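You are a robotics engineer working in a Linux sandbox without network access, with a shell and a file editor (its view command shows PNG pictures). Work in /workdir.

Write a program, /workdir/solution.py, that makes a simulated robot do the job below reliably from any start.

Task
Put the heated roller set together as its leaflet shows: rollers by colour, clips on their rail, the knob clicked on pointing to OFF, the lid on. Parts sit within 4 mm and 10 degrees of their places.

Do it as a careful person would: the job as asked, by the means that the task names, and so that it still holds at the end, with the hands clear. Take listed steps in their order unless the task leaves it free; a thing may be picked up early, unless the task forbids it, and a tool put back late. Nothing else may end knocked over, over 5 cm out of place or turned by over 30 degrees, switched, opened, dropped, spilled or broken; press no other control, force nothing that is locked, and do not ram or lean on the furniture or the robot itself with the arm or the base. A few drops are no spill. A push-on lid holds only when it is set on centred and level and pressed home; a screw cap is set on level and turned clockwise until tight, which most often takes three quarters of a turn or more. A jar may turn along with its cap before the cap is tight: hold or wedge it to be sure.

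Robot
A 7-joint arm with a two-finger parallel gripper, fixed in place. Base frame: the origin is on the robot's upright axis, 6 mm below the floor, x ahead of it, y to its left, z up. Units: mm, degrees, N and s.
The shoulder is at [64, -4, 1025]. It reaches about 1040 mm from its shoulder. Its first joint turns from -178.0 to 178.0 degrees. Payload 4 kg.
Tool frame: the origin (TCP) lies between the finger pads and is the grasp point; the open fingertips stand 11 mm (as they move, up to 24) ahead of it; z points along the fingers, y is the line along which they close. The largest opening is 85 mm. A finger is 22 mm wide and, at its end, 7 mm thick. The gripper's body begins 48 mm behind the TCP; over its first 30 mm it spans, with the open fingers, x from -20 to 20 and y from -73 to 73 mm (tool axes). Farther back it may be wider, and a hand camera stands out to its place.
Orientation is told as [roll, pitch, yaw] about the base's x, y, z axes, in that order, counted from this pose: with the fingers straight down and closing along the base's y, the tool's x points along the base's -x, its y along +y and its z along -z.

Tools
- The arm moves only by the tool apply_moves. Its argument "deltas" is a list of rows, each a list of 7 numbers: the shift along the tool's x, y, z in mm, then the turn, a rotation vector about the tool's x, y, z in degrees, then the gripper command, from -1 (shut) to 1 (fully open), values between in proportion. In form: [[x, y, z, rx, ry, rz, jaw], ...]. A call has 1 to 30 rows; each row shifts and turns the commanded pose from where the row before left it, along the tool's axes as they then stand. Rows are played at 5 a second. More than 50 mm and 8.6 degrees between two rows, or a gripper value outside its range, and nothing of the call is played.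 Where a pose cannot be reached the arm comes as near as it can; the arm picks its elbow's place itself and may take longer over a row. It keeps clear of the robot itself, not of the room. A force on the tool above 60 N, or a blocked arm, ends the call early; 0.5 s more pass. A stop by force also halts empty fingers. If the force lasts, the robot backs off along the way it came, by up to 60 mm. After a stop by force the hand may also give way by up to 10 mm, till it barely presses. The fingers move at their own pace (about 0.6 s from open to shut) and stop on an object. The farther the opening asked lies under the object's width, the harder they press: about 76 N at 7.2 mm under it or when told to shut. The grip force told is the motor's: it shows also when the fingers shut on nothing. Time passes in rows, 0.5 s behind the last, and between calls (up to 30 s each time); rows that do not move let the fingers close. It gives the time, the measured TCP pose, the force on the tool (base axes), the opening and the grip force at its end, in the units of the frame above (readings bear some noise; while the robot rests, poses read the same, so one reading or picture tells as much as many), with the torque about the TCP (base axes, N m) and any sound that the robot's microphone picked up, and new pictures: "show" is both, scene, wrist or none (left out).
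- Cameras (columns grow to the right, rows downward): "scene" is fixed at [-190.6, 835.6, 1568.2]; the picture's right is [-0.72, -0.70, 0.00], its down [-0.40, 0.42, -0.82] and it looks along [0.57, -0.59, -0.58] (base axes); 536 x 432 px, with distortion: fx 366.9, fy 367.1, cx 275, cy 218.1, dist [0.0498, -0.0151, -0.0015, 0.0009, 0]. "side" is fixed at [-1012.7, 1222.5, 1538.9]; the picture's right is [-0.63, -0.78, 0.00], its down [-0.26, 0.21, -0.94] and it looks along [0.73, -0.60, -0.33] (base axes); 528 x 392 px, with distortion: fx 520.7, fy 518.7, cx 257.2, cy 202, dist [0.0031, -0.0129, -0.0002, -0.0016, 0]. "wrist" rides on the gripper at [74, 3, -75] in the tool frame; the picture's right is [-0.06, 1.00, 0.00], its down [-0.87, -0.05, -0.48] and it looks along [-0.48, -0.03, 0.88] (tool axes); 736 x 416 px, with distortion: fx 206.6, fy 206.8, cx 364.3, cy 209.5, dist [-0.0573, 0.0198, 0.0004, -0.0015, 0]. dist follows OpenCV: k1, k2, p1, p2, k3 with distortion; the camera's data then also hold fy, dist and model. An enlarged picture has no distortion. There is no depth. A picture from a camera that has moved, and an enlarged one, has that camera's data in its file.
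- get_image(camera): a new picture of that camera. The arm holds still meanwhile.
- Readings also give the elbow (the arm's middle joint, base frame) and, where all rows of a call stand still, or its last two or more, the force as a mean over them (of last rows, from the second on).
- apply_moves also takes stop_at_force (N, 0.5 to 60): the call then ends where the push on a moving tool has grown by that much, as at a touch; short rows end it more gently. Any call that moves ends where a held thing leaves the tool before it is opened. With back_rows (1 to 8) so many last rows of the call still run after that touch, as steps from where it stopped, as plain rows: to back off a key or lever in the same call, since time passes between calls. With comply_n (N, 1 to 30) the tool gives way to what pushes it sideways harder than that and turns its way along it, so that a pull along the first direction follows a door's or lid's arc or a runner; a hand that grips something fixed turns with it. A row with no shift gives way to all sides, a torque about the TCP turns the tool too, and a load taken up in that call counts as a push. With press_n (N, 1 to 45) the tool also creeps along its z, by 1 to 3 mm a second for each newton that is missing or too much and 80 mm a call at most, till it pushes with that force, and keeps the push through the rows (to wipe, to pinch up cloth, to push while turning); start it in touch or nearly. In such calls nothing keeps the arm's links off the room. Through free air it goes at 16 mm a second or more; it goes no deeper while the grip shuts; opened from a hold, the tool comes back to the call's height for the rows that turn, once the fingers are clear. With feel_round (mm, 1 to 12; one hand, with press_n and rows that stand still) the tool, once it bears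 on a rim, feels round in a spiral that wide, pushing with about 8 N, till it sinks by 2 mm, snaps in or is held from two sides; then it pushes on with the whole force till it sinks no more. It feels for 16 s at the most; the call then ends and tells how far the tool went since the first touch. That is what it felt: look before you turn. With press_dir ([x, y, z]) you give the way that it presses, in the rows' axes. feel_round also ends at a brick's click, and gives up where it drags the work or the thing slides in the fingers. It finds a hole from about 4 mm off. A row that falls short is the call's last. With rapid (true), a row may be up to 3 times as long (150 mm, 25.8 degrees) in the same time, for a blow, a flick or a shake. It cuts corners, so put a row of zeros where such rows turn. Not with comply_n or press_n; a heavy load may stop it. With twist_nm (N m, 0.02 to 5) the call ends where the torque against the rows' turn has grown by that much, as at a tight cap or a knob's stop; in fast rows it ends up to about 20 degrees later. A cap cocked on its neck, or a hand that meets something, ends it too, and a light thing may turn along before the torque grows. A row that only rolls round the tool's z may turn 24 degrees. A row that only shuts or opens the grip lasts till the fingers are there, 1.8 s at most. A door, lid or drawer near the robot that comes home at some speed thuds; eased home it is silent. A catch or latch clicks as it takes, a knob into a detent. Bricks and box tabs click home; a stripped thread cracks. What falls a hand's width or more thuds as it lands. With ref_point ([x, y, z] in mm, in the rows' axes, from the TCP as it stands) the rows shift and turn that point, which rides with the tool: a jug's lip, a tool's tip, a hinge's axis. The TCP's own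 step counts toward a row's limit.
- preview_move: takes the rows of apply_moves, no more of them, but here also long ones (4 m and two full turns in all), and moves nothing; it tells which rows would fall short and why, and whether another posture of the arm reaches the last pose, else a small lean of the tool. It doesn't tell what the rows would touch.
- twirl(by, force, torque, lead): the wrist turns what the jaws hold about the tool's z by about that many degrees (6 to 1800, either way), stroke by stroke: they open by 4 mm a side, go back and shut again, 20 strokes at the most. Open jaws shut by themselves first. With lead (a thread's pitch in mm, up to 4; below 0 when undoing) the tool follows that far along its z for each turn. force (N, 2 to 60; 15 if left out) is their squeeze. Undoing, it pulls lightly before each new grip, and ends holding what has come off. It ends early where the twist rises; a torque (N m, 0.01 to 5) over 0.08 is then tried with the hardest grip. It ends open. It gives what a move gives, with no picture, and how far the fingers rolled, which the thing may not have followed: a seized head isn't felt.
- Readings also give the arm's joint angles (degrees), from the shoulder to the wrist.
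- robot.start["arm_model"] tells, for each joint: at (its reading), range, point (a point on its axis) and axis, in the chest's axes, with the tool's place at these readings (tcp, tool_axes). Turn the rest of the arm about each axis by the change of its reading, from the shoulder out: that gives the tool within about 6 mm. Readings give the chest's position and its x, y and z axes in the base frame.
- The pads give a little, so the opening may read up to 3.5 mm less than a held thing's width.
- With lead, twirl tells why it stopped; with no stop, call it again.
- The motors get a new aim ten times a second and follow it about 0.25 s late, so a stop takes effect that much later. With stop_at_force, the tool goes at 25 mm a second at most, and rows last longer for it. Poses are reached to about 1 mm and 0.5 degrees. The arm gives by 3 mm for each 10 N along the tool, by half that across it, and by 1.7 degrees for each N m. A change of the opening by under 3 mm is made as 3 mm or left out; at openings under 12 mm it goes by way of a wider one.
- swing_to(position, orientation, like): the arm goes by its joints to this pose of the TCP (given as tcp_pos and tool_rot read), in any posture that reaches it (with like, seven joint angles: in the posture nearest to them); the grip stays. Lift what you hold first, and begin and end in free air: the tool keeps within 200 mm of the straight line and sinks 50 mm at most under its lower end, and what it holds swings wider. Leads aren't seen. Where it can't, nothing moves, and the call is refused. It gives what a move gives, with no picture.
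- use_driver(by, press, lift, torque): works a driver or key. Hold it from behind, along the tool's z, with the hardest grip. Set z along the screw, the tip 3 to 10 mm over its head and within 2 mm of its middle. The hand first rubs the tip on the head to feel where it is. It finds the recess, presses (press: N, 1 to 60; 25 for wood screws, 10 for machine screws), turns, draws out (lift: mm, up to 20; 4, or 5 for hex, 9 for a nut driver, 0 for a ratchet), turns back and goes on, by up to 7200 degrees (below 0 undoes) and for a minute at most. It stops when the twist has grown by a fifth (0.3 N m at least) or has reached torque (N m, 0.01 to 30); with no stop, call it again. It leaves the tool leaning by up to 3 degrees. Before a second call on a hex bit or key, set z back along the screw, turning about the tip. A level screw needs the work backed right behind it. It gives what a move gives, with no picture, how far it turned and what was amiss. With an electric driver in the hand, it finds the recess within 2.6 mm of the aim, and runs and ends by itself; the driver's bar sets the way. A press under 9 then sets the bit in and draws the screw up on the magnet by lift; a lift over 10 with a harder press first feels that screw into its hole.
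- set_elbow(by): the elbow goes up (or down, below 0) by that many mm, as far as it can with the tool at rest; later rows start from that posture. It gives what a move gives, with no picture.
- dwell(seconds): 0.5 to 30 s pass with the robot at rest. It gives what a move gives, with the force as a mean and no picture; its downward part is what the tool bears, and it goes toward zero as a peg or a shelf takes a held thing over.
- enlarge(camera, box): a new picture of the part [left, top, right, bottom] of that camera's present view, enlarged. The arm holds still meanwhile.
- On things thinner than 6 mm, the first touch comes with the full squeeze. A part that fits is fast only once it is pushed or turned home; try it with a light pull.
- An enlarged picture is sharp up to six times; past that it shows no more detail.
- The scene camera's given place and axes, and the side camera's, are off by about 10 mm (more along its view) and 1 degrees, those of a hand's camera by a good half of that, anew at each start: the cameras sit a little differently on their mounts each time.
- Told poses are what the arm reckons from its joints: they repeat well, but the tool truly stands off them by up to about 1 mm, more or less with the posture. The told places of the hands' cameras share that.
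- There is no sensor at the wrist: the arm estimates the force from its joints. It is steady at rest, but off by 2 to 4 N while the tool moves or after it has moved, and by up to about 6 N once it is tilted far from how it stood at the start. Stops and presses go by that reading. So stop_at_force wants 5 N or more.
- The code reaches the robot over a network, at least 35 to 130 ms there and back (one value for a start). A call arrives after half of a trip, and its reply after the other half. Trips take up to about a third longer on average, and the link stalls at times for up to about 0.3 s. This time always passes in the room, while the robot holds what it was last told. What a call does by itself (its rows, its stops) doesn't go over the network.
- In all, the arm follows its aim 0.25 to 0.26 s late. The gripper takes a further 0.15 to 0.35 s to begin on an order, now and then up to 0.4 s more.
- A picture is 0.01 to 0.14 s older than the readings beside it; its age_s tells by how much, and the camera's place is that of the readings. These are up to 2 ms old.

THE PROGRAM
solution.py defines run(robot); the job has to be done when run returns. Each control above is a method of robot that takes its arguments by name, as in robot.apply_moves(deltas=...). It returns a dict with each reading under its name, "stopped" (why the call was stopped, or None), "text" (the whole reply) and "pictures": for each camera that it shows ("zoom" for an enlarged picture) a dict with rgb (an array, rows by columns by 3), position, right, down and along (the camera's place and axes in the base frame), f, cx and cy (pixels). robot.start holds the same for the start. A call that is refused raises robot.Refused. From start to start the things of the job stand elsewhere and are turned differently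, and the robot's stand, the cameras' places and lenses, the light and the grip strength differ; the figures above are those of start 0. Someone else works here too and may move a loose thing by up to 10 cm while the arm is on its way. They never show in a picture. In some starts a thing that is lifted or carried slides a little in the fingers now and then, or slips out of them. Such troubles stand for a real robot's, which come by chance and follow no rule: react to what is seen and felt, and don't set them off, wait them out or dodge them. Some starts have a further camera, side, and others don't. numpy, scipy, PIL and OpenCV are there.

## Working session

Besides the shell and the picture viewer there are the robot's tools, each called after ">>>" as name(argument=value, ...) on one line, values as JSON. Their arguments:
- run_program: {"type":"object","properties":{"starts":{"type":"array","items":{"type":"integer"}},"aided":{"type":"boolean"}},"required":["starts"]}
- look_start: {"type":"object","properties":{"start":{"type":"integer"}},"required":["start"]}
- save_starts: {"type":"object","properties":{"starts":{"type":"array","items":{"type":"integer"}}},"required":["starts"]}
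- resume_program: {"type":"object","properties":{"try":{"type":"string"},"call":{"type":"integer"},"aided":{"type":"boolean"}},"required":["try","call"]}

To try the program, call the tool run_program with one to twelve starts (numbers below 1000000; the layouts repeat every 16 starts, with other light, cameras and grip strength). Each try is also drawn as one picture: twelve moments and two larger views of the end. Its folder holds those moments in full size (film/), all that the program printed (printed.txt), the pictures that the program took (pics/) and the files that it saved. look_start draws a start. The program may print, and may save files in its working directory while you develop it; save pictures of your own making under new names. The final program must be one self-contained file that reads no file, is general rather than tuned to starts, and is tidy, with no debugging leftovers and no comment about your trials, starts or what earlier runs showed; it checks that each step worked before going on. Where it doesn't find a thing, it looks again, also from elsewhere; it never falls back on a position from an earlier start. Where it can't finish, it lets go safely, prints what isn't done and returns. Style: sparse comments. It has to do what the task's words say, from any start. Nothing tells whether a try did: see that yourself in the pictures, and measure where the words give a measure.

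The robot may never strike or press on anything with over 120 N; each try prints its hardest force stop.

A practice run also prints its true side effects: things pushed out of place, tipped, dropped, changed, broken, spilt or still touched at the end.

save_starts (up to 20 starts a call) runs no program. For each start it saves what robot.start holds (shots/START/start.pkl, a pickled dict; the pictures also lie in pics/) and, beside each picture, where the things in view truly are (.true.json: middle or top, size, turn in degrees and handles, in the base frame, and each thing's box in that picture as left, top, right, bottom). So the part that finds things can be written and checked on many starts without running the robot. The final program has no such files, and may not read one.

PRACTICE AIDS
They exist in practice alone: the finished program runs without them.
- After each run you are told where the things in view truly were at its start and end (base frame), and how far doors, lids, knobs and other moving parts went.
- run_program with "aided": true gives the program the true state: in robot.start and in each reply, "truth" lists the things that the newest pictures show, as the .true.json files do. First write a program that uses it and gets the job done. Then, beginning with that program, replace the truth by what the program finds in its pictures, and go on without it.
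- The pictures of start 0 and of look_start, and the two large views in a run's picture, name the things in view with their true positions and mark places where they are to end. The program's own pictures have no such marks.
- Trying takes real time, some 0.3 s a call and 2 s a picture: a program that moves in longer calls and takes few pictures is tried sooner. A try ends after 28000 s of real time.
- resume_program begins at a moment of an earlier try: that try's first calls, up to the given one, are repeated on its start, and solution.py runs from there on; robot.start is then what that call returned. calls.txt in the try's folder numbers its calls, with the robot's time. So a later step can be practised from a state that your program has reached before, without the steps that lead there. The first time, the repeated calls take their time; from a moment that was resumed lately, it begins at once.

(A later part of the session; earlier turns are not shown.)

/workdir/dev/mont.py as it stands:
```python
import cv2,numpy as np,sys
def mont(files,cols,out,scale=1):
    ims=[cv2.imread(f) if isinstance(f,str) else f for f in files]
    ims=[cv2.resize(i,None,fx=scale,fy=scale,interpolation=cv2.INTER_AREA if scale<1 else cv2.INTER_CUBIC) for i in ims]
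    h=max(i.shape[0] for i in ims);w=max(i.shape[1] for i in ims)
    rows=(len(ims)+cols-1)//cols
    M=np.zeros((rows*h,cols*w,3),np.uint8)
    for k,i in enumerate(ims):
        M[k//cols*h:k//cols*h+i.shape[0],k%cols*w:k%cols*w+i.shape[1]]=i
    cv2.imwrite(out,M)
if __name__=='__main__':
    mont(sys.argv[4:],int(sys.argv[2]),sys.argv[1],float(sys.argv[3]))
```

```bash
cd /workdir && cat src/c_vision.py
```

```text
# ---------------------------------------------------------------- vision

Fit = namedtuple('Fit', 'pose support')
Edges = namedtuple('Edges', 'points normals tangents cues')

# How far a fit may stray from its guess: three shifts (mm) and three turns (degrees).
FREE = (30, 30, 30, 10, 10, 10)
STANDING = (10, 10, 0.3, 0.02, 0.02, 20)
UPRIGHT = (10, 10, 1.5, 0.02, 0.02, 20)
SEATED = (5, 5, 0.5, 0.5, 0.5, 10)
GROUNDED = (5, 5, 0.02, 0.02, 0.02, 10)
GRIPPED = (0.3, 2, 0.02, 0.02, 0.02, 0.02)
SLID = (5, 0.5, 5, 0.2, 10, 1)


class View:
    """A picture with its camera. mount corrects the camera's told pose."""

    def __init__(self, picture, mount=np.eye(4), blockers=()):
        self.rgb = np.asarray(picture['rgb'], np.float32)
        self.size = np.array(self.rgb.shape[1::-1])
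        self.focal = np.array([picture['f'], picture.get('fy', picture['f'])], float)
        self.centre = np.array([picture['cx'], picture['cy']], float)
        self.distortion = picture.get('dist')
        axes = np.array([picture['right'], picture['down'], picture['along']], float).T
        self.told = frame(Rotation.from_matrix(axes).as_matrix(), picture['position'])
        self.pose = self.told @ mount
        self.eye = self.pose[:3, 3]
        self.blockers = list(blockers)
        self.clear = ~self.covered(self.blockers, 4)
        smooth = cv2.GaussianBlur(self.rgb, (0, 0), sigmaX=0.7, sigmaY=1.4)
        self.grain = float(np.quantile(norm(smooth[:, 2:] - smooth[:, :-2], axis=2), 0.4)) / 2

    def depth(self, points):
        return (np.asarray(points) - self.eye) @ self.pose[:3, 2]

    def project(self, points):
        local = (np.asarray(points) - self.eye) @ self.pose[:3, :3]
        flat = local[..., :2] / np.maximum(local[..., 2:], 1.0)
        if self.distortion is not None:
            k1, k2, p1, p2, k3 = self.distortion
            r2 = np.minimum((flat ** 2).sum(-1, keepdims=True), 9.0)
            skew = np.array([p2, p1])
            flat = flat * (1 + r2 * (k1 + r2 * (k2 + r2 * k3)) + 2 * (flat @ skew)[..., None]) + r2 * skew
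        return flat * self.focal + self.centre

    def inside(self, pixels, margin=5):
        return ((pixels >= margin) & (pixels < self.size - 1 - margin)).all(-1)

    def sample(self, pixels):
        pixels = np.clip(pixels, -10, 1e4).astype(np.float32)
        return cv2.remap(self.rgb, pixels[..., 0], pixels[..., 1], cv2.INTER_LINEAR, borderMode=cv2.BORDER_REPLICATE)

    def covered(self, models, margin=0):
        """Which pixels these models (pairs of shapes and pose) take up."""
        mask = np.zeros(self.rgb.shape[:2], np.uint8)
        for shapes, pose in models:
            for shape in shapes:
                outline = cv2.convexHull(self.project(carry(pose, shape.points)).clip(-3e4, 3e4).astype(np.int32))
                cv2.fillConvexPoly(mask, outline, 1)
        return cv2.dilate(mask, np.ones((2 * margin + 1,) * 2, np.uint8)) > 0

    def blocked(self, points, blockers):
        hidden = np.zeros(len(points), bool)
        for shapes, pose in [*self.blockers, *blockers]:
            eye, local = carry(inv(pose), self.eye), carry(inv(pose), points)
            for shape in (s for s in shapes if s.opaque):
                hidden |= shape.hides(eye, local)
        return hidden

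    def lookup(self, mask, points):
        pixels = self.project(points)
        inside = self.inside(pixels, 0)
        pixels = np.rint(pixels * inside[..., None]).astype(int)
        return mask[pixels[..., 1], pixels[..., 0]] & inside

    def plan(self, middle, span, step):
        """The picture redrawn on the level plane through middle: places, log colours, and which are in view."""
        places = grid(span, step) + middle
        places = places.reshape(round(len(places) ** 0.5), -1, 3)
        return places, np.log(self.sample(self.project(places)) + 10), self.lookup(self.clear, places)

    def colour_share(self, logs, hue):
        """From 0 to 1: how clearly log colours have this hue, against the picture's own grey."""
        def chroma(values):
            return (values[..., 0] - values[..., 1]) + 1j * (values[..., 2] - values[..., 1])
        small = self.rgb[::4, ::4]
        seen, grey = chroma(np.log(small[small.mean(-1) >= 0.6 * small.mean()] + 10)), 0
        for width in (0.2, 0.15, 0.1, 0.1):
            grey = np.average(seen, weights=np.exp(-abs((seen - grey) / width) ** 2) + 1e-12)
        colour = chroma(logs) - grey * min(1, 0.15 / (abs(grey) + 1e-9))
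        off = abs(wrap(np.angle(colour, deg=True) - hue))
        return np.clip((abs(colour) - 0.15) / 0.2, 0, 1) * np.clip((24 - off) / 12, 0, 1)


def visible_edges(view, shapes, pose, blockers=(), spacing=5.0):
    """Points along the outlines that the camera can see, in the model's own frame."""
    if isinstance(shapes, Edges):
        return shapes
    eye = carry(inv(pose), view.eye)
    pieces, owners = [np.zeros((0, 12))], [np.zeros(0, int)]
    for index, shape in enumerate(shapes):
        local = carry(inv(view.pose) @ pose, shape.points)
        if shape.cue is None or local[:, 2].min() < 15:
            continue
        flat = (local[:, :2] / local[:, 2:] * view.focal).astype(np.float32)
        first = cv2.convexHull(flat, returnPoints=False)[:, 0]
        second = np.roll(first, -1)
        lengths = norm(flat[second] - flat[first], axis=1)
        ends = np.r_[0, np.cumsum(lengths)]
        stations = np.arange(spacing / 2, min(ends[-1], 8000), spacing)
        side = np.searchsorted(ends, stations) - 1
        a, b = shape.points[first[side]], shape.points[second[side]]
        normals = unit(np.cross(a - eye, b - eye))
        normals *= np.sign(((a - shape.middle) * normals).sum(1, keepdims=True))
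        points = a + (b - a) * ((stations - ends[side]) / lengths[side])[:, None] + shape.rounding * normals
        piece = np.hstack([points, normals, unit(b - a), np.tile(shape.cue, (len(a), 1))])
        pieces.append(piece[view.inside(view.project(carry(pose, points)))])
        owners.append(np.full(len(pieces[-1]), index))
    table, owners = np.vstack(pieces), np.tile(np.concatenate(owners), 2)
    probes = np.vstack([table[:, :3] + 0.5 * table[:, 3:6], table[:, :3] - 0.5 * table[:, 3:6]])
    hidden = np.zeros(len(probes), bool)
    behind = eye + 2 * (probes[:len(table)] - eye)
    inner = np.zeros(len(table), bool)
    for index, shape in enumerate(shapes):
        if shape.opaque:
            hidden |= shape.hides(eye, probes) & (owners != index)
            inner |= shape.hides(eye, behind)
    # In front of the thing itself an edge may be lighter or darker, and it shows no change of hue.
    inner &= np.array([shape.opaque for shape in shapes])[owners[:len(table)]]
    hidden[:len(table)] |= inner & (np.ptp(table[:, 9:], axis=1) > 0.5)
    table[inner, 9:] = EITHER
    hidden |= view.blocked(carry(pose, probes), blockers)
    return Edges(*np.hsplit(table[~hidden.reshape(2, -1).any(0)], 4))


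def edge_pixels(view, edges, pose):
    """Where edges lie in the picture, and their outward directions there."""
    pixels = view.project(carry(pose, edges.points))
    along = unit(view.project(carry(pose, edges.points + 0.1 * edges.tangents)) - pixels)
    outward = view.project(carry(pose, edges.points + 0.1 * edges.normals)) - pixels
    return pixels, unit(outward - along * (outward * along).sum(1, keepdims=True))


def match_edges(view, edges, pose, reach):
    """For each model edge the best picture edge within reach pixels: its place, direction, and whether there is one."""
    pixels, outward = edge_pixels(view, edges, pose)
    steps = np.arange(-reach - 3, reach + 3.1, 0.5)
    lines = pixels[:, None] + steps[:, None] * outward[:, None]
    along = (outward[:, ::-1] * (1, -1))[:, None]
    profiles = np.mean([view.sample(lines + offset * along) for offset in (-2, -1, 0, 1, 2)], 0)
    slope = 2 * ndimage.gaussian_filter1d(profiles, 1.6, axis=1, order=1)
    relative = slope / (ndimage.gaussian_filter1d(profiles, 3, axis=1) + 12)
    contrast = np.where(edges.cues.any(1)[:, None], -(relative * edges.cues[:, None]).sum(2), norm(relative, axis=2) / 2)
    strength = norm(slope, axis=2)
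    peaks = (strength >= np.roll(strength, 1, 1)) & (strength > np.roll(strength, -1, 1)) & (abs(steps) <= reach)
    peaks &= strength > 2.5 * view.grain
    merit = np.sqrt(np.where(peaks & (contrast > 0.015), contrast, 0)) * np.exp(-0.7 * (steps / reach) ** 2)
    each, best = np.arange(len(pixels)), merit.argmax(1).clip(1, len(steps) - 2)
    before, peak, after = (strength[each, best + k] for k in (-1, 0, 1))
    offsets = steps[best] + np.clip(0.25 * (before - after) / np.minimum(before - 2 * peak + after, -1e-6), -0.5, 0.5)
    return pixels + offsets[:, None] * outward, outward, merit[each, best] > 0


def refine(view, shapes, guess, freedom=STANDING, blockers=(), reaches=(7, 4, 2.5), axes=np.eye(3)):
    """Fits a model's pose. Its support is the share of its visible edges that the picture bears out."""
    middles = shapes.points if isinstance(shapes, Edges) else [shape.middle for shape in shapes]
    pivot = frame(axes, carry(guess, np.mean(middles, 0)))
    local = inv(pivot) @ guess
    prior, change, support = np.diag(1 / np.square(freedom, dtype=float)), np.zeros(6), 0.0

    def moved(by):
        return pivot @ shift(*by[:3]) @ turn(*by[3:]) @ local

    for reach in reaches:
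        edges = visible_edges(view, shapes, moved(change), blockers, 4.0)
        if len(edges.points) < 12:
            return Fit(guess, 0.0)
        targets, outward, found = match_edges(view, edges, moved(change), reach)

        def misses(by):
            return ((view.project(carry(moved(by), edges.points)) - targets) * outward).sum(1)

        slopes = np.stack([misses(change + nudge) - misses(change) for nudge in 0.01 * np.eye(6)], 1) / 0.01
        for tolerance in np.geomspace(reach / 2, max(reach / 6, 0.5), 5):
            miss = misses(change)
            weighted = slopes.T * (0.25 * found / (1 + (miss / tolerance) ** 2) ** 2)
            change = change - np.linalg.solve(weighted @ slopes + prior, weighted @ miss + prior @ change)
        support = float(np.mean(found & (abs(misses(change)) < 1.2)))
    return Fit(moved(change), support)


def imprint(view, shapes, pose, blockers=()):
    """The model's edges that a picture shows, each moved to just where it is seen. They serve as a model in turn."""
    edges = visible_edges(view, shapes, pose, (), 4.0)
    hidden = view.blocked(carry(pose, edges.points), blockers)
    targets, outward, found = match_edges(view, edges, pose, 3)
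    pixels, nudged = (view.project(carry(pose, edges.points + step * edges.normals)) for step in (0, 1))
    offsets = ((targets - pixels) * outward).sum(1) / ((nudged - pixels) * outward).sum(1)
    edges = edges._replace(points=edges.points + (offsets * ~hidden)[:, None] * edges.normals, cues=0 * edges.cues)
    return Edges(*(column[found | hidden] for column in edges))


def search(view, shapes, poses, offsets, step, blockers=(), keep=3):
    """Tries each pose at each offset (step mm apart) against the picture's gradients; gives the best few."""
    blur = max(1.0, 0.5 * step * view.focal[0] / max(view.depth(poses[0][:3, 3]), 50))
    logs = cv2.GaussianBlur(np.log(view.rgb + 10), (0, 0), blur)
    gradient = np.stack([cv2.Sobel(logs, -1, 1, 0), cv2.Sobel(logs, -1, 0, 1)], 2) * (blur / 8)
    gradient[~view.clear] = 0
    results = []
    for pose in poses:
        edges = visible_edges(view, shapes, pose, blockers, max(4.0, 1.5 * blur))
        if len(edges.points) < 12:
            continue
        edges = Edges(*(column[::1 + len(column) // 300] for column in edges))
        outward = edge_pixels(view, edges, pose)[1]
        pixels = view.project(carry(pose, edges.points) + offsets[:, None])
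        inside = view.inside(pixels, 0)
        pixels = np.rint(pixels * inside[..., None]).astype(int)
        signed = edges.cues.any(1)
        cues = np.where(signed[:, None], edges.cues, LIGHT).astype(np.float32)
        slope = np.einsum('opdc,pc->opd', gradient[pixels[..., 1], pixels[..., 0]], cues)
        across = -(slope * outward).sum(2)
        agreement = np.where(signed, across, 2 * abs(across) - norm(slope, axis=2)) / (norm(slope, axis=2) + 0.03)
        scores = (agreement * inside).mean(1)
        results.append(Fit(shift(*offsets[scores.argmax()]) @ pose, float(scores.max())))
    return sorted(results, key=lambda fit: -fit.support)[:keep]


def best_fit(fits):
    return max(fits, key=lambda fit: fit.support, default=Fit(np.eye(4), 0.0))


def locate(view, shapes, guess, span, step, yaws, freedom=STANDING, blockers=()):
    """Seeks a model within span of a guess and at these further yaws, from coarse to fine."""
    fits = []
    nudges = np.arange(-1, 2) * (yaws[1] - yaws[0]) / 3
    for rough in search(view, shapes, [spun(guess, yaw) for yaw in yaws], grid(span, step), step, blockers):
        poses = [spun(rough.pose, yaw) for yaw in nudges]
        for close in search(view, shapes, poses, grid(1.3 * step, step / 3), step / 3, blockers, 1):
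            fits.append(refine(view, shapes, close.pose, freedom, blockers))
        if best_fit(fits).support > 0.85:
            break
    return best_fit(fits)


def summits(image, apart, count):
    rows, columns = np.nonzero((image == ndimage.maximum_filter(image, apart)) & (image > 0))
    order = np.argsort(-image[rows, columns])[:count]
    return rows[order], columns[order]


def find_rings(view, shapes, middle, span):
    """The pose that an empty heater of nominal size would need to show this pattern of rings."""
    places, logs, inside = view.plan(middle, span, 1.0)
    spots = np.array([[complex(x, row.y) for x in POST_X] for row in ROWS])
    radii = norm(grid(32, 1), axis=1).reshape(65, 65)
    guesses = []
    for zoom in np.geomspace(0.6, 1.35, 11):
        answers = []
        for row in ROWS:
            off = radii - zoom * (row.radius - 0.3)
            narrow, wide = np.exp(-(off / 2) ** 2), np.exp(-(off / 5) ** 2)
            answer = cv2.filter2D(logs @ np.float32(row.cue), -1, narrow / narrow.sum() - wide / wide.sum())
            answers.append(answer * inside)
        rows, columns = summits(answers[1], 15, 14)
        peaks = columns + 1j * rows
        answers = np.sqrt(ndimage.maximum_filter(np.array(answers), (1, 3, 3)).clip(0))
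        for a in peaks:
            for b in peaks:
                for i, j in ((0, 1), (1, 2), (2, 3), (0, 2), (1, 3), (0, 3)):
                    factor = (b - a) / (POST_X[j] - POST_X[i])
                    if abs(abs(factor) / zoom - 1) < 0.06:
                        seen = a + factor * (spots - POST_X[i])
                        r, c = (np.rint(v).astype(int).clip(0, len(places) - 1) for v in (seen.imag, seen.real))
                        guesses.append((answers[np.arange(3)[:, None], r, c].mean(), a - factor * POST_X[i], factor))
    fits = []
    for _, origin, factor in sorted(guesses, key=lambda guess: -guess[0])[:3]:
        place = places[0, 0] + (origin.real, origin.imag, 0)
        guess = shift(*(view.eye + (place - view.eye) / abs(factor))) @ turn(z=np.angle(factor, deg=True))
        fits.append(refine(view, shapes, guess, FREE, reaches=(6, 4, 3, 2.5)))
    return best_fit(fits)


def calibrate(sightings):
    """Camera mount, heater pose and size of the set from views with their nominal heater poses; also each view's misfit."""
    marks = np.vstack([rectangle(0, DECK_Y, 0, 100, 75), rectangle(0, 0, POST_Z / 2, 50, 40)])

    def unpack(x):
        return shift(*x[:3]) @ turn(*x[3:6]), shift(*x[6:9]) @ turn(z=x[9]), x[10]

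    def misses(x):
        mount, heater, size = unpack(x)
        return np.array([(carry(inv(view.told @ mount) @ heater, size * marks)
                          - size * carry(inv(view.pose) @ pose, marks)) * (1, 1, 0.4) for view, pose in sightings])

    def residuals(x):
        return np.r_[misses(x).ravel() / 0.5, x[:6] / (4, 4, 9, 0.6, 0.6, 0.6), (x[10] - 0.93) / 0.1]

    first = sightings[0][1]
    x = least_squares(residuals, np.r_[np.zeros(6), first[:3, 3], bearing(first[:, 0]), 1.0], x_scale='jac').x
    return (*unpack(x), norm(misses(x), axis=2).mean(1))


def coloured_patch(view, height):
    """Roughly where purple and pink lie close together, or None."""
    places, logs, inside = view.plan(np.array([0, 0, height]), 1000, 4.0)
    purple, pink = (ndimage.gaussian_filter(view.colour_share(logs, row.hue) * inside, 12) for row in ROWS[:2])
    both = np.sqrt(purple * pink)
    return places[np.unravel_index(both.argmax(), both.shape)] if both.max() > 0.01 else None




def find_parts(view, kind, floor, span, blockers=()):
    """Upright parts of one kind within span of a place on their floor, found by the figures on their tops."""
    places, logs, inside = view.plan(floor + (0, 0, kind.height), span, 0.8)
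    logs = cv2.GaussianBlur(logs, (0, 0), 1.0)
    inside = ndimage.binary_erosion(inside & ~view.lookup(view.covered(blockers), places), iterations=2)
    sinks = []
    for figure in kind.top:
        slope = np.array(np.gradient(logs @ np.float32(figure.cue)))
        field = inside * slope / (norm(slope, axis=0) + 0.03)
        sinks.append(-np.gradient(field[0], axis=0) - np.gradient(field[1], axis=1))
    yaws, scores = range(0, kind.period, 10), []
    for yaw in yaws:
        answers = []
        for figure, sink in zip(kind.top, sinks):
            outline = carry(turn(z=yaw), figure.points)[:, :2].astype(np.float32) / 0.8
            fine = cv2.fillConvexPoly(np.zeros((255, 255), np.float32), np.rint(5 * outline + 127).astype(np.int32), 1.0)
            kernel = cv2.resize(fine, (51, 51), interpolation=cv2.INTER_AREA) / cv2.arcLength(outline, True)
            answers.append(cv2.filter2D(sink, -1, kernel).clip(0))
        scores.append(np.sqrt(np.prod(answers, 0)))
    scores, found = np.array(scores), []
    for row, column in zip(*summits(scores.max(0) - 0.42, 15, len(kind.seats) + 4)):
        guess = shift(*places[row, column, :2], floor[2]) @ turn(z=yaws[scores[:, row, column].argmax()])
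        if all(norm((guess - other.pose)[:2, 3]) > 1.3 * kind.radius for other in found):
            others = [*blockers, *((kind.shapes, fit.pose) for fit in found)]
            fit = refine(view, kind.shapes, guess, UPRIGHT, others, (4, 3, 2.5))
            support = (fit.support + scores[:, row, column].max()) / 2
            if support > 0.62:
                found.append(Fit(fit.pose, support))
    return sorted(found, key=lambda fit: -fit.support)
```

```bash
cd /workdir && cat src/d_arm.py src/e_job.py
```

```text
# ---------------------------------------------------------------- the arm

class Arm:
    """Moves to absolute tool poses and takes hand camera pictures."""

    def __init__(self, robot):
        self.robot, self.reading = robot, robot.start
        self.aim, self.opening = self.tool, 85.0
        self.mount = np.eye(4)
        self.lens = robot.start['pictures']['wrist']
        self.told_camera = inv(self.tool) @ View(self.lens).told
        model = robot.start['arm_model']
        joints = np.array(model['point']) + robot.start['chest position']
        self.shoulder = np.r_[joints[0, :2], joints[1, 2]]
        self.links = norm(joints[3] - joints[1]), norm(joints[5] - joints[3])
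        self.hand = norm(np.subtract(model['tcp'], model['point'][5]))

    @property
    def tool(self):
        axes = Rotation.from_euler('xyz', self.reading['tool_rot'], degrees=True).as_matrix()
        return frame(axes, self.reading['tcp_pos']) @ DOWN

    @property
    def width(self):
        return self.reading['grip_width']

    @property
    def holding(self):
        return self.reading['grip_force'] > 8 and self.width > self.opening + 1

    def easy_yaw(self, place):
        """The yaw that puts the last joint in the middle of its range."""
        return bearing(place[:2] - self.shoulder[:2]) - 180

    def wrist(self, pose):
        return pose[:3, 3] - self.hand * pose[:3, 2]

    def split(self, pose):
        """A tool orientation as its yaw from the easy one and the lean that remains."""
        axes = pose @ DOWN
        yaw = bearing((axes[0, 0] + axes[1, 1], axes[1, 0] - axes[0, 1]))
        return wrap(yaw - self.easy_yaw(self.wrist(pose))), turn_vector(turn(z=-yaw) @ axes)

    def slack(self, pose):
        """How far a pose keeps within the arm's reach (mm) and the wrist's ranges (degrees): the least of these."""
        span = self.wrist(pose) - self.shoulder
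        upper, lower = self.links
        bend = np.arccos(np.clip((lower ** 2 + span @ span - upper ** 2) / (2 * lower * norm(span)), -1, 1))
        slope = np.arctan2(span[2], norm(span[:2])) - bend
        forearm = np.r_[unit(span[:2]) * np.cos(slope), np.sin(slope)]
        flexion = np.degrees(np.arccos(np.clip(forearm @ pose[:3, 2], -1, 1)))
        return min(upper + lower - 12 - norm(span), norm(span) - 262, 108 - flexion, 135 - abs(self.split(pose)[0]))

    def path(self, start, goal, pace, eased):
        """Poses up to pace mm apart. The wrist turns the way round that its last joint allows."""
        (twist0, lean0), (twist1, lean1) = self.split(start), self.split(goal)
        easy = self.easy_yaw(self.wrist(start))
        sweep = wrap(self.easy_yaw(self.wrist(goal)) - easy) + twist1 - twist0
        count = max(norm((goal - start)[:3, 3]) / pace, np.hypot(sweep, norm(lean1 - lean0)) / 7.5)
        strides = np.r_[0.4, np.ones(int(count + 0.2)), 0.4] if eased else np.ones(int(count) + 1)
        return [self.drawn_in(shift(*(start + t * (goal - start))[:3, 3]) @ turn(z=easy + twist0 + t * sweep)
                              @ turn(*(lean0 + t * (lean1 - lean0))) @ DOWN) for t in np.cumsum(strides) / strides.sum()]

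    def drawn_in(self, pose):
        """The pose, shifted level toward the robot if it lies beyond reach."""
        span = self.wrist(pose) - self.shoulder
        excess = norm(span[:2]) - np.sqrt(max((sum(self.links) - 6) ** 2 - span[2] ** 2, 0))
        return shift(*-max(excess, 0) * unit(span[:2])) @ pose

    def play(self, steps, **options):
        jaw = float(np.clip(self.opening / 42.5 - 1, -1, 1))
        rows = [[*map(float, step[:3, 3]), *map(float, turn_vector(step)), jaw] for step in steps]
        self.reading = self.robot.apply_moves(deltas=rows, show='none', **options)

    def move(self, *goals, pace=45.0, touch=None, rest=0):
        """Goes to each goal in turn; False if a push of touch newtons stopped it first."""
        poses = [self.aim]
        for goal in goals:
            poses += [*self.path(poses[-1], goal, pace, not touch), self.drawn_in(goal)]
        poses = poses[:-1] + poses[-1:] * rest
        for first in range(0, len(poses) - 1, 30):
            leg = poses[first:first + 31]
            self.play([inv(a) @ b for a, b in zip(leg, leg[1:])], **({'stop_at_force': touch} if touch else {}))
            self.aim, stopped = leg[-1], self.reading['stopped']
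            if touch and stopped and 'as was asked' in stopped:
                way = unit((leg[-1] - leg[0])[:3, 3])
                self.aim = shift(*way * (way @ (self.tool - self.aim)[:3, 3])) @ self.aim
                return False
            if stopped or 'out of reach' in self.reading['text']:
                self.aim = self.tool
                raise Trouble(stopped or 'a pose was out of reach')
        if rest and not touch:
            error = inv(self.aim) @ self.tool
            share = 1.0 if norm(error[:3, 3]) > 2.5 or norm(turn_vector(error)) > 1.5 else 0.2
            note('RESYNC', error) if share == 1 else None
            self.aim = self.aim @ shift(*share * error[:3, 3]) @ turn(*share * turn_vector(error))
        return True

    def ease(self):
        """Takes the push off what the tool bears on."""
        if self.tool[2, 3] > self.aim[2, 3] + 2.5:
            self.move(shift(z=self.tool[2, 3] - self.aim[2, 3] - 0.5) @ self.aim, pace=6)

    def grip(self, opening):
        self.opening = opening
        self.play([np.eye(4)] * 3)

    def rise(self, height, pace=30.0):
        if height > self.aim[2, 3] + 1:
            self.move(raised(self.aim, height), pace=pace)

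    def unfold(self, toward, height):
        """Takes up the elbow-up posture, facing a place."""
        yaw = self.easy_yaw(toward)
        like = [wrap(yaw + 180), 20, 0, 90, 0, 70, 0]
        for radius, lift in ((430, 0), (480, 60), (380, 120), (520, 160)):
            place = np.r_[self.shoulder[:2] + radius * unit(toward[:2] - self.shoulder[:2]), height + lift]
            try:
                self.reading = self.robot.swing_to(position=place.tolist(), orientation=[0, 0, wrap(yaw)], like=like)
            except self.robot.Refused:
                continue
            self.aim = self.tool if self.reading['stopped'] else hand_pose(place, yaw)
            return
        raise Trouble('the arm could not take up its working posture')

    def travel(self, goal, height):
        """Goes to the goal, crossing at no less than this height."""
        self.move(*(raised(pose, height) for pose in (self.aim, goal) if pose[2, 3] < height - 1), goal, rest=2)

    def viewpoint(self, target, distance, twist=0.0, lean=15.0):
        """A tool pose within reach from which the camera sees the target clear of the fingers."""
        sight = self.told_camera[:3, 3] + distance * turn(y=-17)[:3, 2]
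        for attempt in range(12):
            pose = hand_pose(target, self.easy_yaw(target) + twist * 0.92 ** attempt, lean + 4 * attempt) @ shift(*-sight)
            if self.slack(pose) > 5:
                break
        return self.drawn_in(pose)

    def look(self, points):
        """An enlarged picture that takes in these points."""
        camera = self.tool @ self.told_camera
        wide = View(dict(self.lens, position=camera[:3, 3], right=camera[:3, 0], down=camera[:3, 1],
                         along=camera[:3, 2]), self.mount)
        pixels = wide.project(points).clip(0, wide.size)
        half = np.maximum(np.ptp(pixels, axis=0), wide.size[1] / 6) / 2
        middle = np.clip((pixels.min(0) + pixels.max(0)) / 2, half, wide.size - half)
        box = [int(round(v)) for v in (*(middle - half), *(middle + half))]
        picture = self.robot.enlarge(camera='wrist', box=box)['pictures']['zoom']
        return View(picture, self.mount, [(finger_shapes(self.width), self.tool)])




# ---------------------------------------------------------------- the job

Plan = namedtuple('Plan', 'merit pose grasp seat spin')


class Job:
    def __init__(self, robot):
        self.arm = Arm(robot)
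        self.pictures = robot.start['pictures']
        self.heater = self.tray = self.taken_at = self.held = self.marks = None
        self.size, self.kinds = 1.0, make_kinds(1.0)
        self.heater_model, self.tray_model, self.body = heater_shapes(), tray_shapes(), []
        self.done = {kind.name: set() for kind in self.kinds}
        self.loose = []
        self.safe_height = self.arm.tool[2, 3]

    # ------------------------------------------------------------ looking

    def spot(self, x, y, z):
        return carry(self.heater, self.size * np.array([x, y, z]))

    def look_at(self, middle, radius, distance, twist=0.0, lean=15.0):
        self.arm.travel(self.arm.viewpoint(middle, distance, twist, lean), self.safe_height)
        return self.arm.look(circle(*middle, radius))

    def first_sighting(self):
        arm = self.arm
        level = arm.tool[2, 3] - 270
        cameras = sorted(self.pictures, key=lambda name: name != 'wrist')
        hints = [coloured_patch(View(self.pictures[name]), level) for name in cameras]
        places = [hint for hint in hints if hint is not None and 300 < norm(hint[:2]) < 1000]
        places += [carry(turn(z=angle), (620, 0, level)) for angle in (0, 50, 100, -50, -100)]
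        arm.rise(level + 350)
        arm.unfold(places[0], level + 350)
        for place in places:
            view = self.look_at(place, 330, 430)
            fit = find_rings(view, self.heater_model, place, 480)
            note('first', *fit)
            if fit.support > 0.7:
                return view, fit.pose
        raise Trouble('the heater was not found')

    def measure(self):
        """Finds the heater from several sides, which also tells its size and how the hand camera sits."""
        sightings = [self.first_sighting()]
        sides = ((0, 340, 0, 15), (-110, 290, 85, -5), (110, 290, -85, -5), (90, 250, -20, 25), (-90, 260, 20, 0))
        for aside, distance, twist, lean in sides * 3:
            self.arm.mount, self.heater, self.size, misfits = calibrate(sightings)
            note('cal', self.arm.mount, self.heater @ shift(y=-27 * self.size), self.size * 252, misfits)
            if misfits.max() > 1.2:
                sightings = sightings[-1:]
                self.heater = sightings[0][1]
            elif len(sightings) > len(sides):
                break
            self.safe_height = self.heater[2, 3] + 130
            view = self.look_at(self.spot(aside, -20, 0), 130 + abs(aside), distance, twist, lean)
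            fit = find_rings(view, self.heater_model, self.heater[:3, 3], 260)
            note('fit', *fit)
            if fit.support > 0.7:
                sightings.append((view, fit.pose))
        else:
            raise Trouble('the heater could not be measured')
        self.kinds = make_kinds(self.size)
        self.heater_model, self.tray_model = scaled(heater_shapes(), self.size), scaled(tray_shapes(), self.size)
        self.body = scaled([Shape(cuboid(0, -27, 126, 117, TABLE_Z, PANEL_Z)),
                            Shape(cuboid(0, DECK_Y, 113.3, 88.6, PANEL_Z, 0))], self.size)
        self.safe_height = self.spot(0, 0, ROLLER_HEIGHT)[2] + 45

    def seated(self):
        return [(kind.shapes, self.heater @ kind.seats[seat]) for kind in self.kinds for seat in self.done[kind.name]]

    def obstacles(self, without=None):
        table = Shape(cuboid(0, 0, 2000, 2000, -300, self.size * TABLE_Z - 1))
        models = [([*self.heater_model, *self.body, table], self.heater), *self.seated()]
        if self.tray is not None:
            models.append(([*self.tray_model, *scaled(tray_walls(), self.size)], self.tray))
        return models + [(shapes, pose) for shapes, pose in self.loose if pose is not without]

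    def follow_heater(self, view, blockers=()):
        """Updates the heater's pose from a picture, if it is still about where it was."""
        fit = refine(view, self.heater_model, self.heater, STANDING, [*self.seated(), *blockers], (10, 5, 3, 2.5))
        note('heater', inv(self.heater) @ fit.pose, fit.support)
        if fit.support > 0.55:
            self.heater = shift(*fit.pose[:3, 3]) @ turn(z=bearing(fit.pose[:, 0]))
        return fit.support > 0.55

    def seek_heater(self, held=None):
        for twist in (0, 60, -60):
            view = self.look_at(self.spot(0, -20, 0), 240, 380, twist)
            blockers = [(held[0], self.arm.tool @ held[1])] if held else []
            shapes = self.heater_model + [Shape(carry(inv(self.heater) @ pose, s.points), s.cue, s.rounding, s.opaque)
                                          for model, pose in self.seated() for s in model]
            fit = locate(view, shapes, self.heater, 130, 6, range(-40, 41, 5), STANDING, blockers)
            note('seek heater', inv(self.heater) @ fit.pose, fit.support)
            if fit.support > 0.55:
                self.heater = fit.pose
                return
        raise Trouble('the heater was not found again')

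    def seek_tray(self):
        for x, y, twist in ((300, -40, 60), (300, -40, 0), (380, 60, -50), (-300, -40, 0)):
            view = self.look_at(self.spot(x, y, TABLE_Z), 280, 440, twist)
            fit = locate(view, self.tray_model, shift(*self.spot(x, y, TABLE_Z)), 170, 10, range(0, 360, 6))
            fit = best_fit([fit, refine(view, self.tray_model, spun(fit.pose, 180))])
            note('seek tray', inv(self.heater) @ fit.pose, fit.support)
            if fit.support > 0.45:
                self.tray = fit.pose
                return
        raise Trouble('the tray was not found')

    def find_in_tray(self, kind):
        """Yields the poses of such parts, view by view: first where they belong in the tray, then farther round."""
        home = {'clip': (-38, -96, 100), 'knob': (80, -100, 80)}.get(kind.name, (0, 45, 150))
        for (x, y, radius), twist in ((home, 0), (home, 70), ((0, 0, 200), -50), ((0, 0, 300), 20)):
            if self.tray is None:
                self.seek_tray()
            floor = carry(self.tray, self.size * np.array([x, y, TRAY_Z - TABLE_Z]))
            radius *= self.size
            view = self.look_at(floor + (0, 0, kind.height), radius, np.clip(2.2 * radius, 250, 420), twist)
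            blockers, self.loose = [(self.body, self.heater), *self.seated()], []
            for other in self.kinds[:-1]:
                left = len(other.seats) - len(self.done[other.name])
                if left and other.height >= kind.height:
                    fits = find_parts(view, other, floor, radius + 20, blockers)[:left]
                    note('found', other.name, *[f.support for f in fits])
                    self.loose += [(other.shapes, fit.pose) for fit in fits]
            tray = refine(view, self.tray_model, self.tray, STANDING, self.loose)
            note('tray', inv(self.tray) @ tray.pose, tray.support)
            if tray.support < 0.35:
                self.seek_tray()
            yield [pose for shapes, pose in self.loose if shapes is kind.shapes]

    def find_lid(self, kind):
        self.loose = []
        for x, y, twist in ((-300, -40, 0), (-300, -40, -50), (-380, 60, 0), (-330, -160, 40), (0, -200, 0), (300, -40, 0)):
            view = self.look_at(self.spot(x, y, 0), 260, 400, twist)
            fit = locate(view, kind.shapes, shift(*self.spot(x, y, TABLE_Z)), 170, 10, range(0, 180, 6))
            note('lid', inv(self.heater) @ fit.pose, fit.support)
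            yield [fit.pose] if fit.support > 0.6 else []

    # ------------------------------------------------------------ planning

    def lifted(self, pose):
        """A part's pose, raised till it clears the rollers on the heater."""
        return raised(pose, self.spot(0, 0, ROLLER_HEIGHT)[2] + 12)

    def merits(self, kind, pose, grasps, play):
        """How well the hand can hold a part at this pose by each grasp; below 0 it cannot."""
        arm = self.arm
        slack = np.array([min(arm.slack(pose @ grasp), arm.slack(self.lifted(pose) @ grasp)) for grasp in grasps])
        merits = np.full(len(grasps), -99.0)
        if slack.max() > 0:
            tools = [pose @ grasp for grasp, room in zip(grasps, slack) if room > 0]
            gaps = clearances(hand_points(kind.width + play), tools, self.obstacles(pose))
            merits[slack > 0] = np.minimum(gaps, 2.5 + np.minimum(slack[slack > 0], 40) / 16)
        return merits

    def plan(self, kind, poses):
        """The best choice of part, grasp and seat, or None."""
        choices = [(yaw, lean, depth) for yaw in kind.grip_yaws for lean in range(0, 56, 11) for depth in kind.depths]
        grasps = [hand_pose((0, 0, kind.height - depth / 2), yaw, lean) @ shift(z=depth / 2 - fingertip(kind.width))
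                  for yaw, lean, depth in choices]
        costs = np.array([0.06 * lean + 0.25 * (kind.depths[0] - depth) for _, lean, depth in choices])
        seat = min(set(range(len(kind.seats))) - self.done[kind.name])
        spins = range(0, 360, kind.period)
        placing = [self.merits(kind, self.heater @ kind.seats[seat] @ turn(z=spin), grasps, RELEASE) for spin in spins]
        plans = []
        for pose in poses:
            picking = self.merits(kind, pose, grasps, APPROACH)
            for spin, merits in zip(spins, placing):
                worst = np.minimum(picking, merits)
                total = np.where(worst > -0.5, worst + 0.2 * (picking + merits) - costs, -np.inf)
                if total.max() > -np.inf:
                    plans.append(Plan(total.max(), pose, grasps[total.argmax()], seat, spin))
                    note('  option', choices[total.argmax()], spin, picking[total.argmax()], merits[total.argmax()], total.max())
        return max(plans, key=lambda plan: plan.merit, default=None)

    def choose(self, kind):
        seen = False
        for poses in (self.find_lid if kind.name == 'lid' else self.find_in_tray)(kind):
            plan = self.plan(kind, poses) if poses else None
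            if plan:
                return plan
            seen = seen or bool(poses)
        raise Trouble(f'no {kind.name} could be ' + ('gripped' if seen else 'found'))

    # ------------------------------------------------------------ handling

    def look_close(self, kind, pose, margin):
        return self.arm.look(carry(pose, cylinder(0, 0, kind.radius + margin, 0, kind.height)))

    def ground(self, kind, pose):
        """The height at which such a part stands there."""
        x, y, _ = carry(inv(self.tray), pose[:3, 3]) / self.size
        if abs(x) > 127 or abs(y) > 153:
            return self.spot(0, 0, TABLE_Z)[2]
        on_rail = kind.name == 'clip' and abs(x + 38) < 70 and min(abs(y - rail) for rail in TRAY_RAILS) < 4.5
        return self.spot(0, 0, TRAY_Z + 2 * on_rail)[2]

    def pick(self, kind, plan):
        """Takes the part up."""
        arm, pose = self.arm, plan.pose
        over, others = shift(z=kind.depths[0] + 14), self.obstacles(plan.pose)
        arm.opening = kind.width + APPROACH
        arm.travel(over @ pose @ plan.grasp, max(self.safe_height, pose[2, 3] + kind.height + 45))
        view = self.look_close(kind, pose, 20)
        fit = refine(view, kind.shapes, pose, UPRIGHT, others, (12, 7, 4, 2.5))
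        note('hover', inv(pose) @ fit.pose, fit.support, 'z', fit.pose[2, 3] - self.ground(kind, fit.pose))
        if fit.support < 0.5:
            raise Trouble(f'the {kind.name} was no longer where it had been seen')
        fit = refine(view, kind.shapes, raised(fit.pose, self.ground(kind, fit.pose)), GROUNDED, others)
        note('grounded', inv(pose) @ fit.pose, fit.support)
        goal = fit.pose @ plan.grasp
        if norm((goal - arm.aim)[:2, 3]) > 1.5:
            arm.move(over @ goal)
        if not arm.move(goal, pace=5, touch=7):
            raise Trouble(f'the fingers met something beside the {kind.name}')
        arm.grip(kind.width - kind.squeeze)
        note('gripped', inv(goal) @ arm.tool, arm.width - kind.width, arm.reading['grip_force'], arm.reading['joint angles'])
        if not arm.holding or abs(arm.width - kind.width) > 4:
            arm.grip(kind.width + APPROACH)
            raise Trouble(f'the fingers missed the {kind.name}')
        self.taken_at, held, tool = arm.aim, inv(plan.grasp), arm.tool
        held[::2, 3] = (inv(tool) @ fit.pose)[::2, 3]
        view = self.look_close(kind, tool @ held, 30)
        fit = refine(view, kind.shapes, tool @ held, GRIPPED, others, (10, 6, 4, 2.5), tool[:3, :3])
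        note('reference', inv(tool) @ fit.pose @ inv(held), fit.support)
        self.held, self.marks = inv(tool) @ fit.pose, imprint(view, kind.shapes, fit.pose, others)
        arm.move(shift(z=22) @ arm.aim, pace=10)

    def follow_held(self, view, kind):
        """Updates how the part lies in the fingers, if it has slid or tipped between the pads."""
        tool = self.arm.tool
        still = best = refine(view, self.marks, tool @ self.held, GRIPPED, (), (4, 2.5), tool[:3, :3])
        pads = shift(z=fingertip(kind.width) - 5)
        poses = [tool @ pads @ turn(y=angle) @ inv(pads) @ self.held for angle in range(-24, 25, 3)]
        for guess in [still, *search(view, self.marks, poses, grid(12, 0.6, tool[:3, :3].T[::2]), 0.6)]:
            best = best_fit([best, refine(view, self.marks, guess.pose, SLID, (), (7, 4, 2.5), tool[:3, :3])])
        travel = carry(inv(tool @ self.held) @ best.pose, self.marks.points) - self.marks.points
        travel = np.quantile(abs((travel * self.marks.normals).sum(1)), 0.9)
        note('in hand', inv(pads) @ inv(tool) @ best.pose @ inv(self.held) @ pads, still.support, best.support, travel, len(self.marks.points), 'foot', inv(tool @ self.held) @ best.pose)
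        slid = travel > 0.9 and best.support > max(still.support + 0.05, 0.45)
        note('SLID') if slid else None
        self.held = inv(tool) @ (best if slid else still).pose

    def aim_at_seat(self, kind, seat):
        """Hovers over the seat and measures both the heater and how the part lies in the fingers."""
        arm = self.arm
        for _ in range(4):
            goal = self.lifted(self.heater @ seat) @ inv(self.held)
            arm.travel(goal, goal[2, 3])
            if not arm.holding:
                raise Trouble(f'the {kind.name} slipped out')
            view = arm.look(np.vstack([carry(arm.tool @ self.held, cylinder(0, 0, kind.radius + 6, 0, kind.height)),
                                       carry(self.heater @ seat, circle(0, 0, 0, 55))]))
            self.follow_held(view, kind)
            if self.follow_heater(view, [(kind.shapes, arm.tool @ self.held)]):
                return
            self.seek_heater((kind.shapes, self.held))
        raise Trouble('the heater was not seen clearly')

    def slide_on(self, kind, goal, force):
        """Lowers the held part onto its seat; False if it does not get there."""
        arm = self.arm
        arm.move(shift(z=kind.entry + 6) @ goal, pace=20)
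        free = arm.move(shift(z=kind.entry - 5) @ goal, pace=2, touch=force)
        note('entered', free, inv(goal @ self.held) @ arm.tool @ self.held, arm.reading['wrist_force'])
        free = free and arm.move(shift(z=-1.5) @ goal, pace=4.5, touch=force)
        gap = arm.tool[2, 3] - goal[2, 3]
        note('inserted', free, 'gap', gap, inv(goal @ self.held) @ arm.tool @ self.held, arm.reading['wrist_force'])
        if kind.name != 'knob':
            return gap < 3
        for force in (20, 35, 50):
            if 'snap' in arm.reading['text'] or gap > kind.entry - 2:
                break
            arm.move(shift(z=-0.55 * force) @ goal, pace=2, touch=force)
            note('pressed', arm.tool[2, 3] - goal[2, 3], arm.reading['wrist_force'])
        return 'snap' in arm.reading['text']

    def place(self, kind, plan):
        seat = kind.seats[plan.seat] @ turn(z=plan.spin)
        for aside, force in ((0, 10), (0, 14), (1.2, 14), (-1.2, 14)):
            self.aim_at_seat(kind, seat)
            if self.slide_on(kind, self.heater @ shift(y=aside) @ seat @ inv(self.held), force):
                return self.let_go(kind)
        raise Trouble(f'the {kind.name} would not go onto its seat')

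    def let_go(self, kind):
        self.arm.ease()
        self.arm.grip(self.arm.width + RELEASE)
        self.arm.move(shift(z=kind.depths[0] + 25) @ self.arm.aim, pace=14, rest=2)

    def is_seated(self, kind, seat):
        for twist in (None, 0, 70):
            if twist is None:
                view = self.look_close(kind, self.heater @ seat, 20)
            else:
                view = self.look_at((self.heater @ seat)[:3, 3], kind.radius + 70, kind.radius + 230, twist)
                if not self.follow_heater(view, [(kind.shapes, self.heater @ seat)]):
                    self.seek_heater()
                    continue
            others = [(self.heater_model, self.heater), *self.seated()]
            fit = refine(view, kind.shapes, self.heater @ seat, SEATED, others, (10, 6, 4, 2.5))
            error = inv(self.heater @ seat) @ fit.pose
            note('CHECK', kind.name, error, fit.support)
            if fit.support > 0.45 and norm(error[:3, 3]) < 3.5 and norm(turn_vector(error)) < 8:
                return True
        return False

    def back_off(self, kind):
        """After a failed step: puts back what is held and takes the hand up."""
        arm = self.arm
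        if arm.holding:
            arm.travel(shift(z=25) @ self.taken_at, self.safe_height + kind.height)
            arm.move(shift(z=-3) @ self.taken_at, pace=4, touch=8)
            self.let_go(kind)
        arm.rise(self.safe_height)

    def fit_all(self, kind):
        failures = 0
        while len(self.done[kind.name]) < len(kind.seats):
            try:
                plan = self.choose(kind)
                self.pick(kind, plan)
                self.place(kind, plan)
                if not self.is_seated(kind, kind.seats[plan.seat]):
                    raise Trouble(f'the {kind.name} is not seen on its seat')
                self.done[kind.name].add(plan.seat)
                failures = 0
            except Trouble as trouble:
                note('TROUBLE', trouble, self.arm.tool, self.arm.width)
                self.back_off(kind)
                failures += 1
                if failures == 3:
                    raise

    def assemble(self):
        self.measure()
        for kind in self.kinds:
            self.fit_all(kind)


def run(robot):
    job = Job(robot)
    try:
        job.assemble()
    except Trouble as trouble:
        print(trouble)
    job.arm.rise(job.safe_height + 80)
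```

```bash
cd /workdir && cat dev/tail.py dev/lib.py dev/build.sh dev/digest.py dev/show.py; ls; ls tries 2>/dev/null | tail -30
```

```text
_run = run


def run(robot):
    import pickle, time
    log = []

    def slim(r):
        r = dict(r)
        r['pictures'] = {c: {k: v for k, v in p.items() if k != 'rgb'} for c, p in (r.get('pictures') or {}).items()}
        return r

    class Tap:
        start, Refused = robot.start, robot.Refused

        def __getattr__(self, name):
            def call(**kw):
                try:
                    r = getattr(robot, name)(**kw)
                except robot.Refused as e:
                    log.append((name, kw, str(e)))
                    note('REFUSED', name, e)
                    raise
                log.append((name, kw, slim(r)))
                N[0] += 1
                extra = [l for l in r['text'].split('\n') if not l.startswith(('clock', 'tcp_pos', 'tool_rot', 'wrist_f', 'torque', 'grip_', 'joint', 'elbow', 'chest', 'mean force', 'joints'))]
                if extra and name != 'enlarge':
                    note('  !', name, r.get('tcp_pos'), r.get('wrist_force'), r.get('grip_width'), [e[:170] for e in extra])
                return r
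            return call
    t0 = time.time()
    fits = []
    globals()['_refine'] = refine

    def spy(view, shapes, guess, freedom=STANDING, *a, **k):
        import sys
        fit = _refine(view, shapes, guess, freedom, *a, **k)
        who = sys._getframe(1).f_code.co_name
        if who not in ('locate', 'find_rings', '<genexpr>', '<listcomp>') and not isinstance(shapes, Edges):
            fits.append((N[0], who, len(shapes), shapes[0].extent, guess, fit.pose, fit.support))
        return fit
    globals()['refine'] = spy
    init = Job.__init__
    jobs = []

    def keep(self, robot):
        jobs.append(self)
        init(self, robot)
    Job.__init__ = keep
    try:
        _run(Tap())
    finally:
        note('real', round(time.time() - t0), 'cpu', round(time.process_time()))
        pickle.dump((jobs[0].arm.mount, jobs[0].heater, jobs[0].size), open('cal.pkl', 'wb'))
        pickle.dump(fits, open('fits.pkl', 'wb'))
        pickle.dump((slim(robot.start), log), open('log.pkl', 'wb'))


N = [0]


def note(*a):
    def f(v):
        if isinstance(v, np.ndarray) and v.shape == (4, 4):
            return f'<{v[0, 3]:.1f} {v[1, 3]:.1f} {v[2, 3]:.1f} | ' + ' '.join(f'{x:.1f}' for x in turn_vector(v)) + '>'
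        if isinstance(v, np.ndarray):
            return str(v.round(2).tolist())
        return f'{v:.2f}' if isinstance(v, (float, np.floating)) else str(v)
    with open('notes.txt', 'a') as h:
        h.write(f'[{N[0]}] ' + ' '.join(f(v) for v in a) + '\n')
import glob,json,pickle,sys,os,time
src=''.join(open(f).read() for f in sorted(glob.glob('/workdir/src/*.py')))
exec(compile(src,'all','exec'))
sys.path.insert(0,'/workdir/dev')
from mont import mont
def pic(path):
    d=json.load(open(path.replace('.png','.json')))
    d['rgb']=cv2.imread(path)[...,::-1]
    return d
def tool_of(r):
    return frame(Rotation.from_euler('xyz', r['tool_rot'], degrees=True).as_matrix(), r['tcp_pos']) @ DOWN
def views(run,mount=None):
    cal=pickle.load(open(f'{run}/cal.pkl','rb'))
    start,log=pickle.load(open(f'{run}/log.pkl','rb'))
    en=[];last=start
    for n,k,r in log:
        if not isinstance(r,dict): continue
        last={**last,**r}
        if n=='enlarge': en.append(last)
    fs=sorted(glob.glob(f'{run}/pics/*_zoom.png'),key=lambda f:int(os.path.basename(f).split('_')[0]))
    out=[]
    for f,r in zip(fs[-len(en):],en):
        v=View(pic(f),cal[0],[(finger_shapes(r['grip_width']),tool_of(r))]); v.tool=tool_of(r); v.file=f; v.reading=r
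        out.append(v)
    return cal,out
def fmt(v):
    return f'<{v[0, 3]:.1f} {v[1, 3]:.1f} {v[2, 3]:.1f} | ' + ' '.join(f'{x:.1f}' for x in turn_vector(v)) + '>'
def canvas(view,k=2,gain=None):
    im=view.rgb[...,::-1]
    gain=gain or 110/im.mean()
    return cv2.resize((im*gain).clip(0,255).astype(np.uint8),None,fx=k,fy=k,interpolation=cv2.INTER_CUBIC)
def draw(im,view,shapes,pose,col=(0,255,0),k=2,blockers=(),label=None):
    e=visible_edges(view,shapes,pose,blockers,3)
    for p in view.project(carry(pose,e.points)):
        q=((p+0.5)*k-0.5).round().astype(int)
        if 0<=q[1]<im.shape[0] and 0<=q[0]<im.shape[1]: im[q[1],q[0]]=col
    if label:
        q=(view.project(pose[:3,3])*k).astype(int)
        cv2.putText(im,label,tuple(map(int,q)),0,0.45,(0,255,255),1)
def truth(n):
    return json.load(open(f'/workdir/shots/{n%16}/pics/000_scene.true.json'))['things']

def view_at(run,call,mount=None):
    if mount is None: mount=pickle.load(open(f'{run}/cal.pkl','rb'))[0]
    start,log=pickle.load(open(f'{run}/log.pkl','rb'))
    last=start;k=0
    for n,kw,r in [l for l in log if isinstance(l[2],dict)][:call]:
        last={**last,**r}; k+=n=='enlarge'
    fs=sorted(glob.glob(f'{run}/pics/*_zoom.png'),key=lambda f:int(os.path.basename(f).split('_')[0]))
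    v=View(pic(fs[k-1]),mount,[(finger_shapes(last['grip_width']),tool_of(last))]); v.tool=tool_of(last); v.file=fs[k-1]; v.reading=last
    return v
#!/bin/bash
# build.sh dev|final
cd /workdir
if [ "$1" = dev ]; then cat src/*.py dev/tail.py > solution.py; else cat src/*.py | grep -v '^ *note(' > solution.py; fi
python3 -m py_compile solution.py && python3 -m pyflakes solution.py 2>/dev/null; wc -l solution.py
import re,sys,glob,numpy as np
# one-paragraph digest per run folder
def num(l): return [float(x) for x in re.findall(r'-?\d+\.?\d*',l.split(']',1)[1])]
for a in sys.argv[1:]:
  for run in sorted(glob.glob(f'/workdir/runs/{a}*' if '_' not in a else '/workdir/runs/'+a.replace('_','_start')),key=lambda r:int(r.split('start')[-1].split('_')[0])):
    L=open(run+'/notes.txt').read().split('\n'); g=lambda k:[l for l in L if k in l]
    ref=np.array([num(l) for l in g('] reference')]); ih=np.array([num(l) for l in g('] in hand')]); en=np.array([num(l) for l in g('] entered')])
    try: pr=open(run+'/printed.txt').read().strip()[:150]
    except: pr=''
    print('==',run.split('/')[-1],'checks',len(g('CHECK')),g('] real')[0] if g('] real') else '','|',pr)
    if len(en): print(f'   ref x {ref[:,0].min():.1f}..{ref[:,0].max():.1f} y {ref[:,1].mean():.1f}+-{ref[:,1].std():.1f} sup>={ref[:,6].min():.2f}; still>={ih[:,6].min():.2f} gain<={(ih[:,7]-ih[:,6]).max():.2f} travel<={ih[:,8].max():.1f}; entry err max {np.hypot(en[:,0],en[:,1]).max():.1f}')
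    for i,l in enumerate(L):
        if 'SLID' in l: print('  ',L[i-1][:150])
        if 'TROUBLE' in l or 'inserted False' in l or 'REFUSED' in l or 'RESYNC' in l or ('heard' in l and 'snap' not in l) or 'EVENT' in l: print('  ',l[:150])
        elif '  !' in l and 'as much as was asked' not in l and 'snap' not in l: print('  ',l[:250])
        elif 'CHECK' in l and num(l)[6]<0.5: print('  ',l[:100])
exec(open('/workdir/dev/lib.py').read())
# show.py cols scale run:call[,call] ...
cols,scale=int(sys.argv[1]),float(sys.argv[2]); ims=[]
for a in sys.argv[3:]:
    run,calls=a.split(':'); run='/workdir/runs/'+run.replace('_','_start')
    mount,heater,s=pickle.load(open(run+'/cal.pkl','rb')); fits=pickle.load(open(run+'/fits.pkl','rb'))
    M=[k.shapes for k in make_kinds(s)]+[scaled(heater_shapes(),s),scaled(tray_shapes(),s)]
    for c in calls.split(','):
        raw=c.endswith('r'); c=int(c.rstrip('r'))
        v=view_at(run,c); im=canvas(v,scale)
        for call,who,n,ext,guess,pose,sup in fits:
            if call==c and not raw:
                sh=min(M,key=lambda m:abs(m[0].extent-ext)+abs(len(m)-n))
                draw(im,v,sh,pose,k=scale)
        cv2.putText(im,f'{a.split(":")[0]}:{c}',(4,14),0,0.5,(0,255,255),1); ims.append(im)
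mont(ims,cols,'/tmp/m.png')
__pycache__
dev
pics
runs
shots
solution.py
src
start0
```

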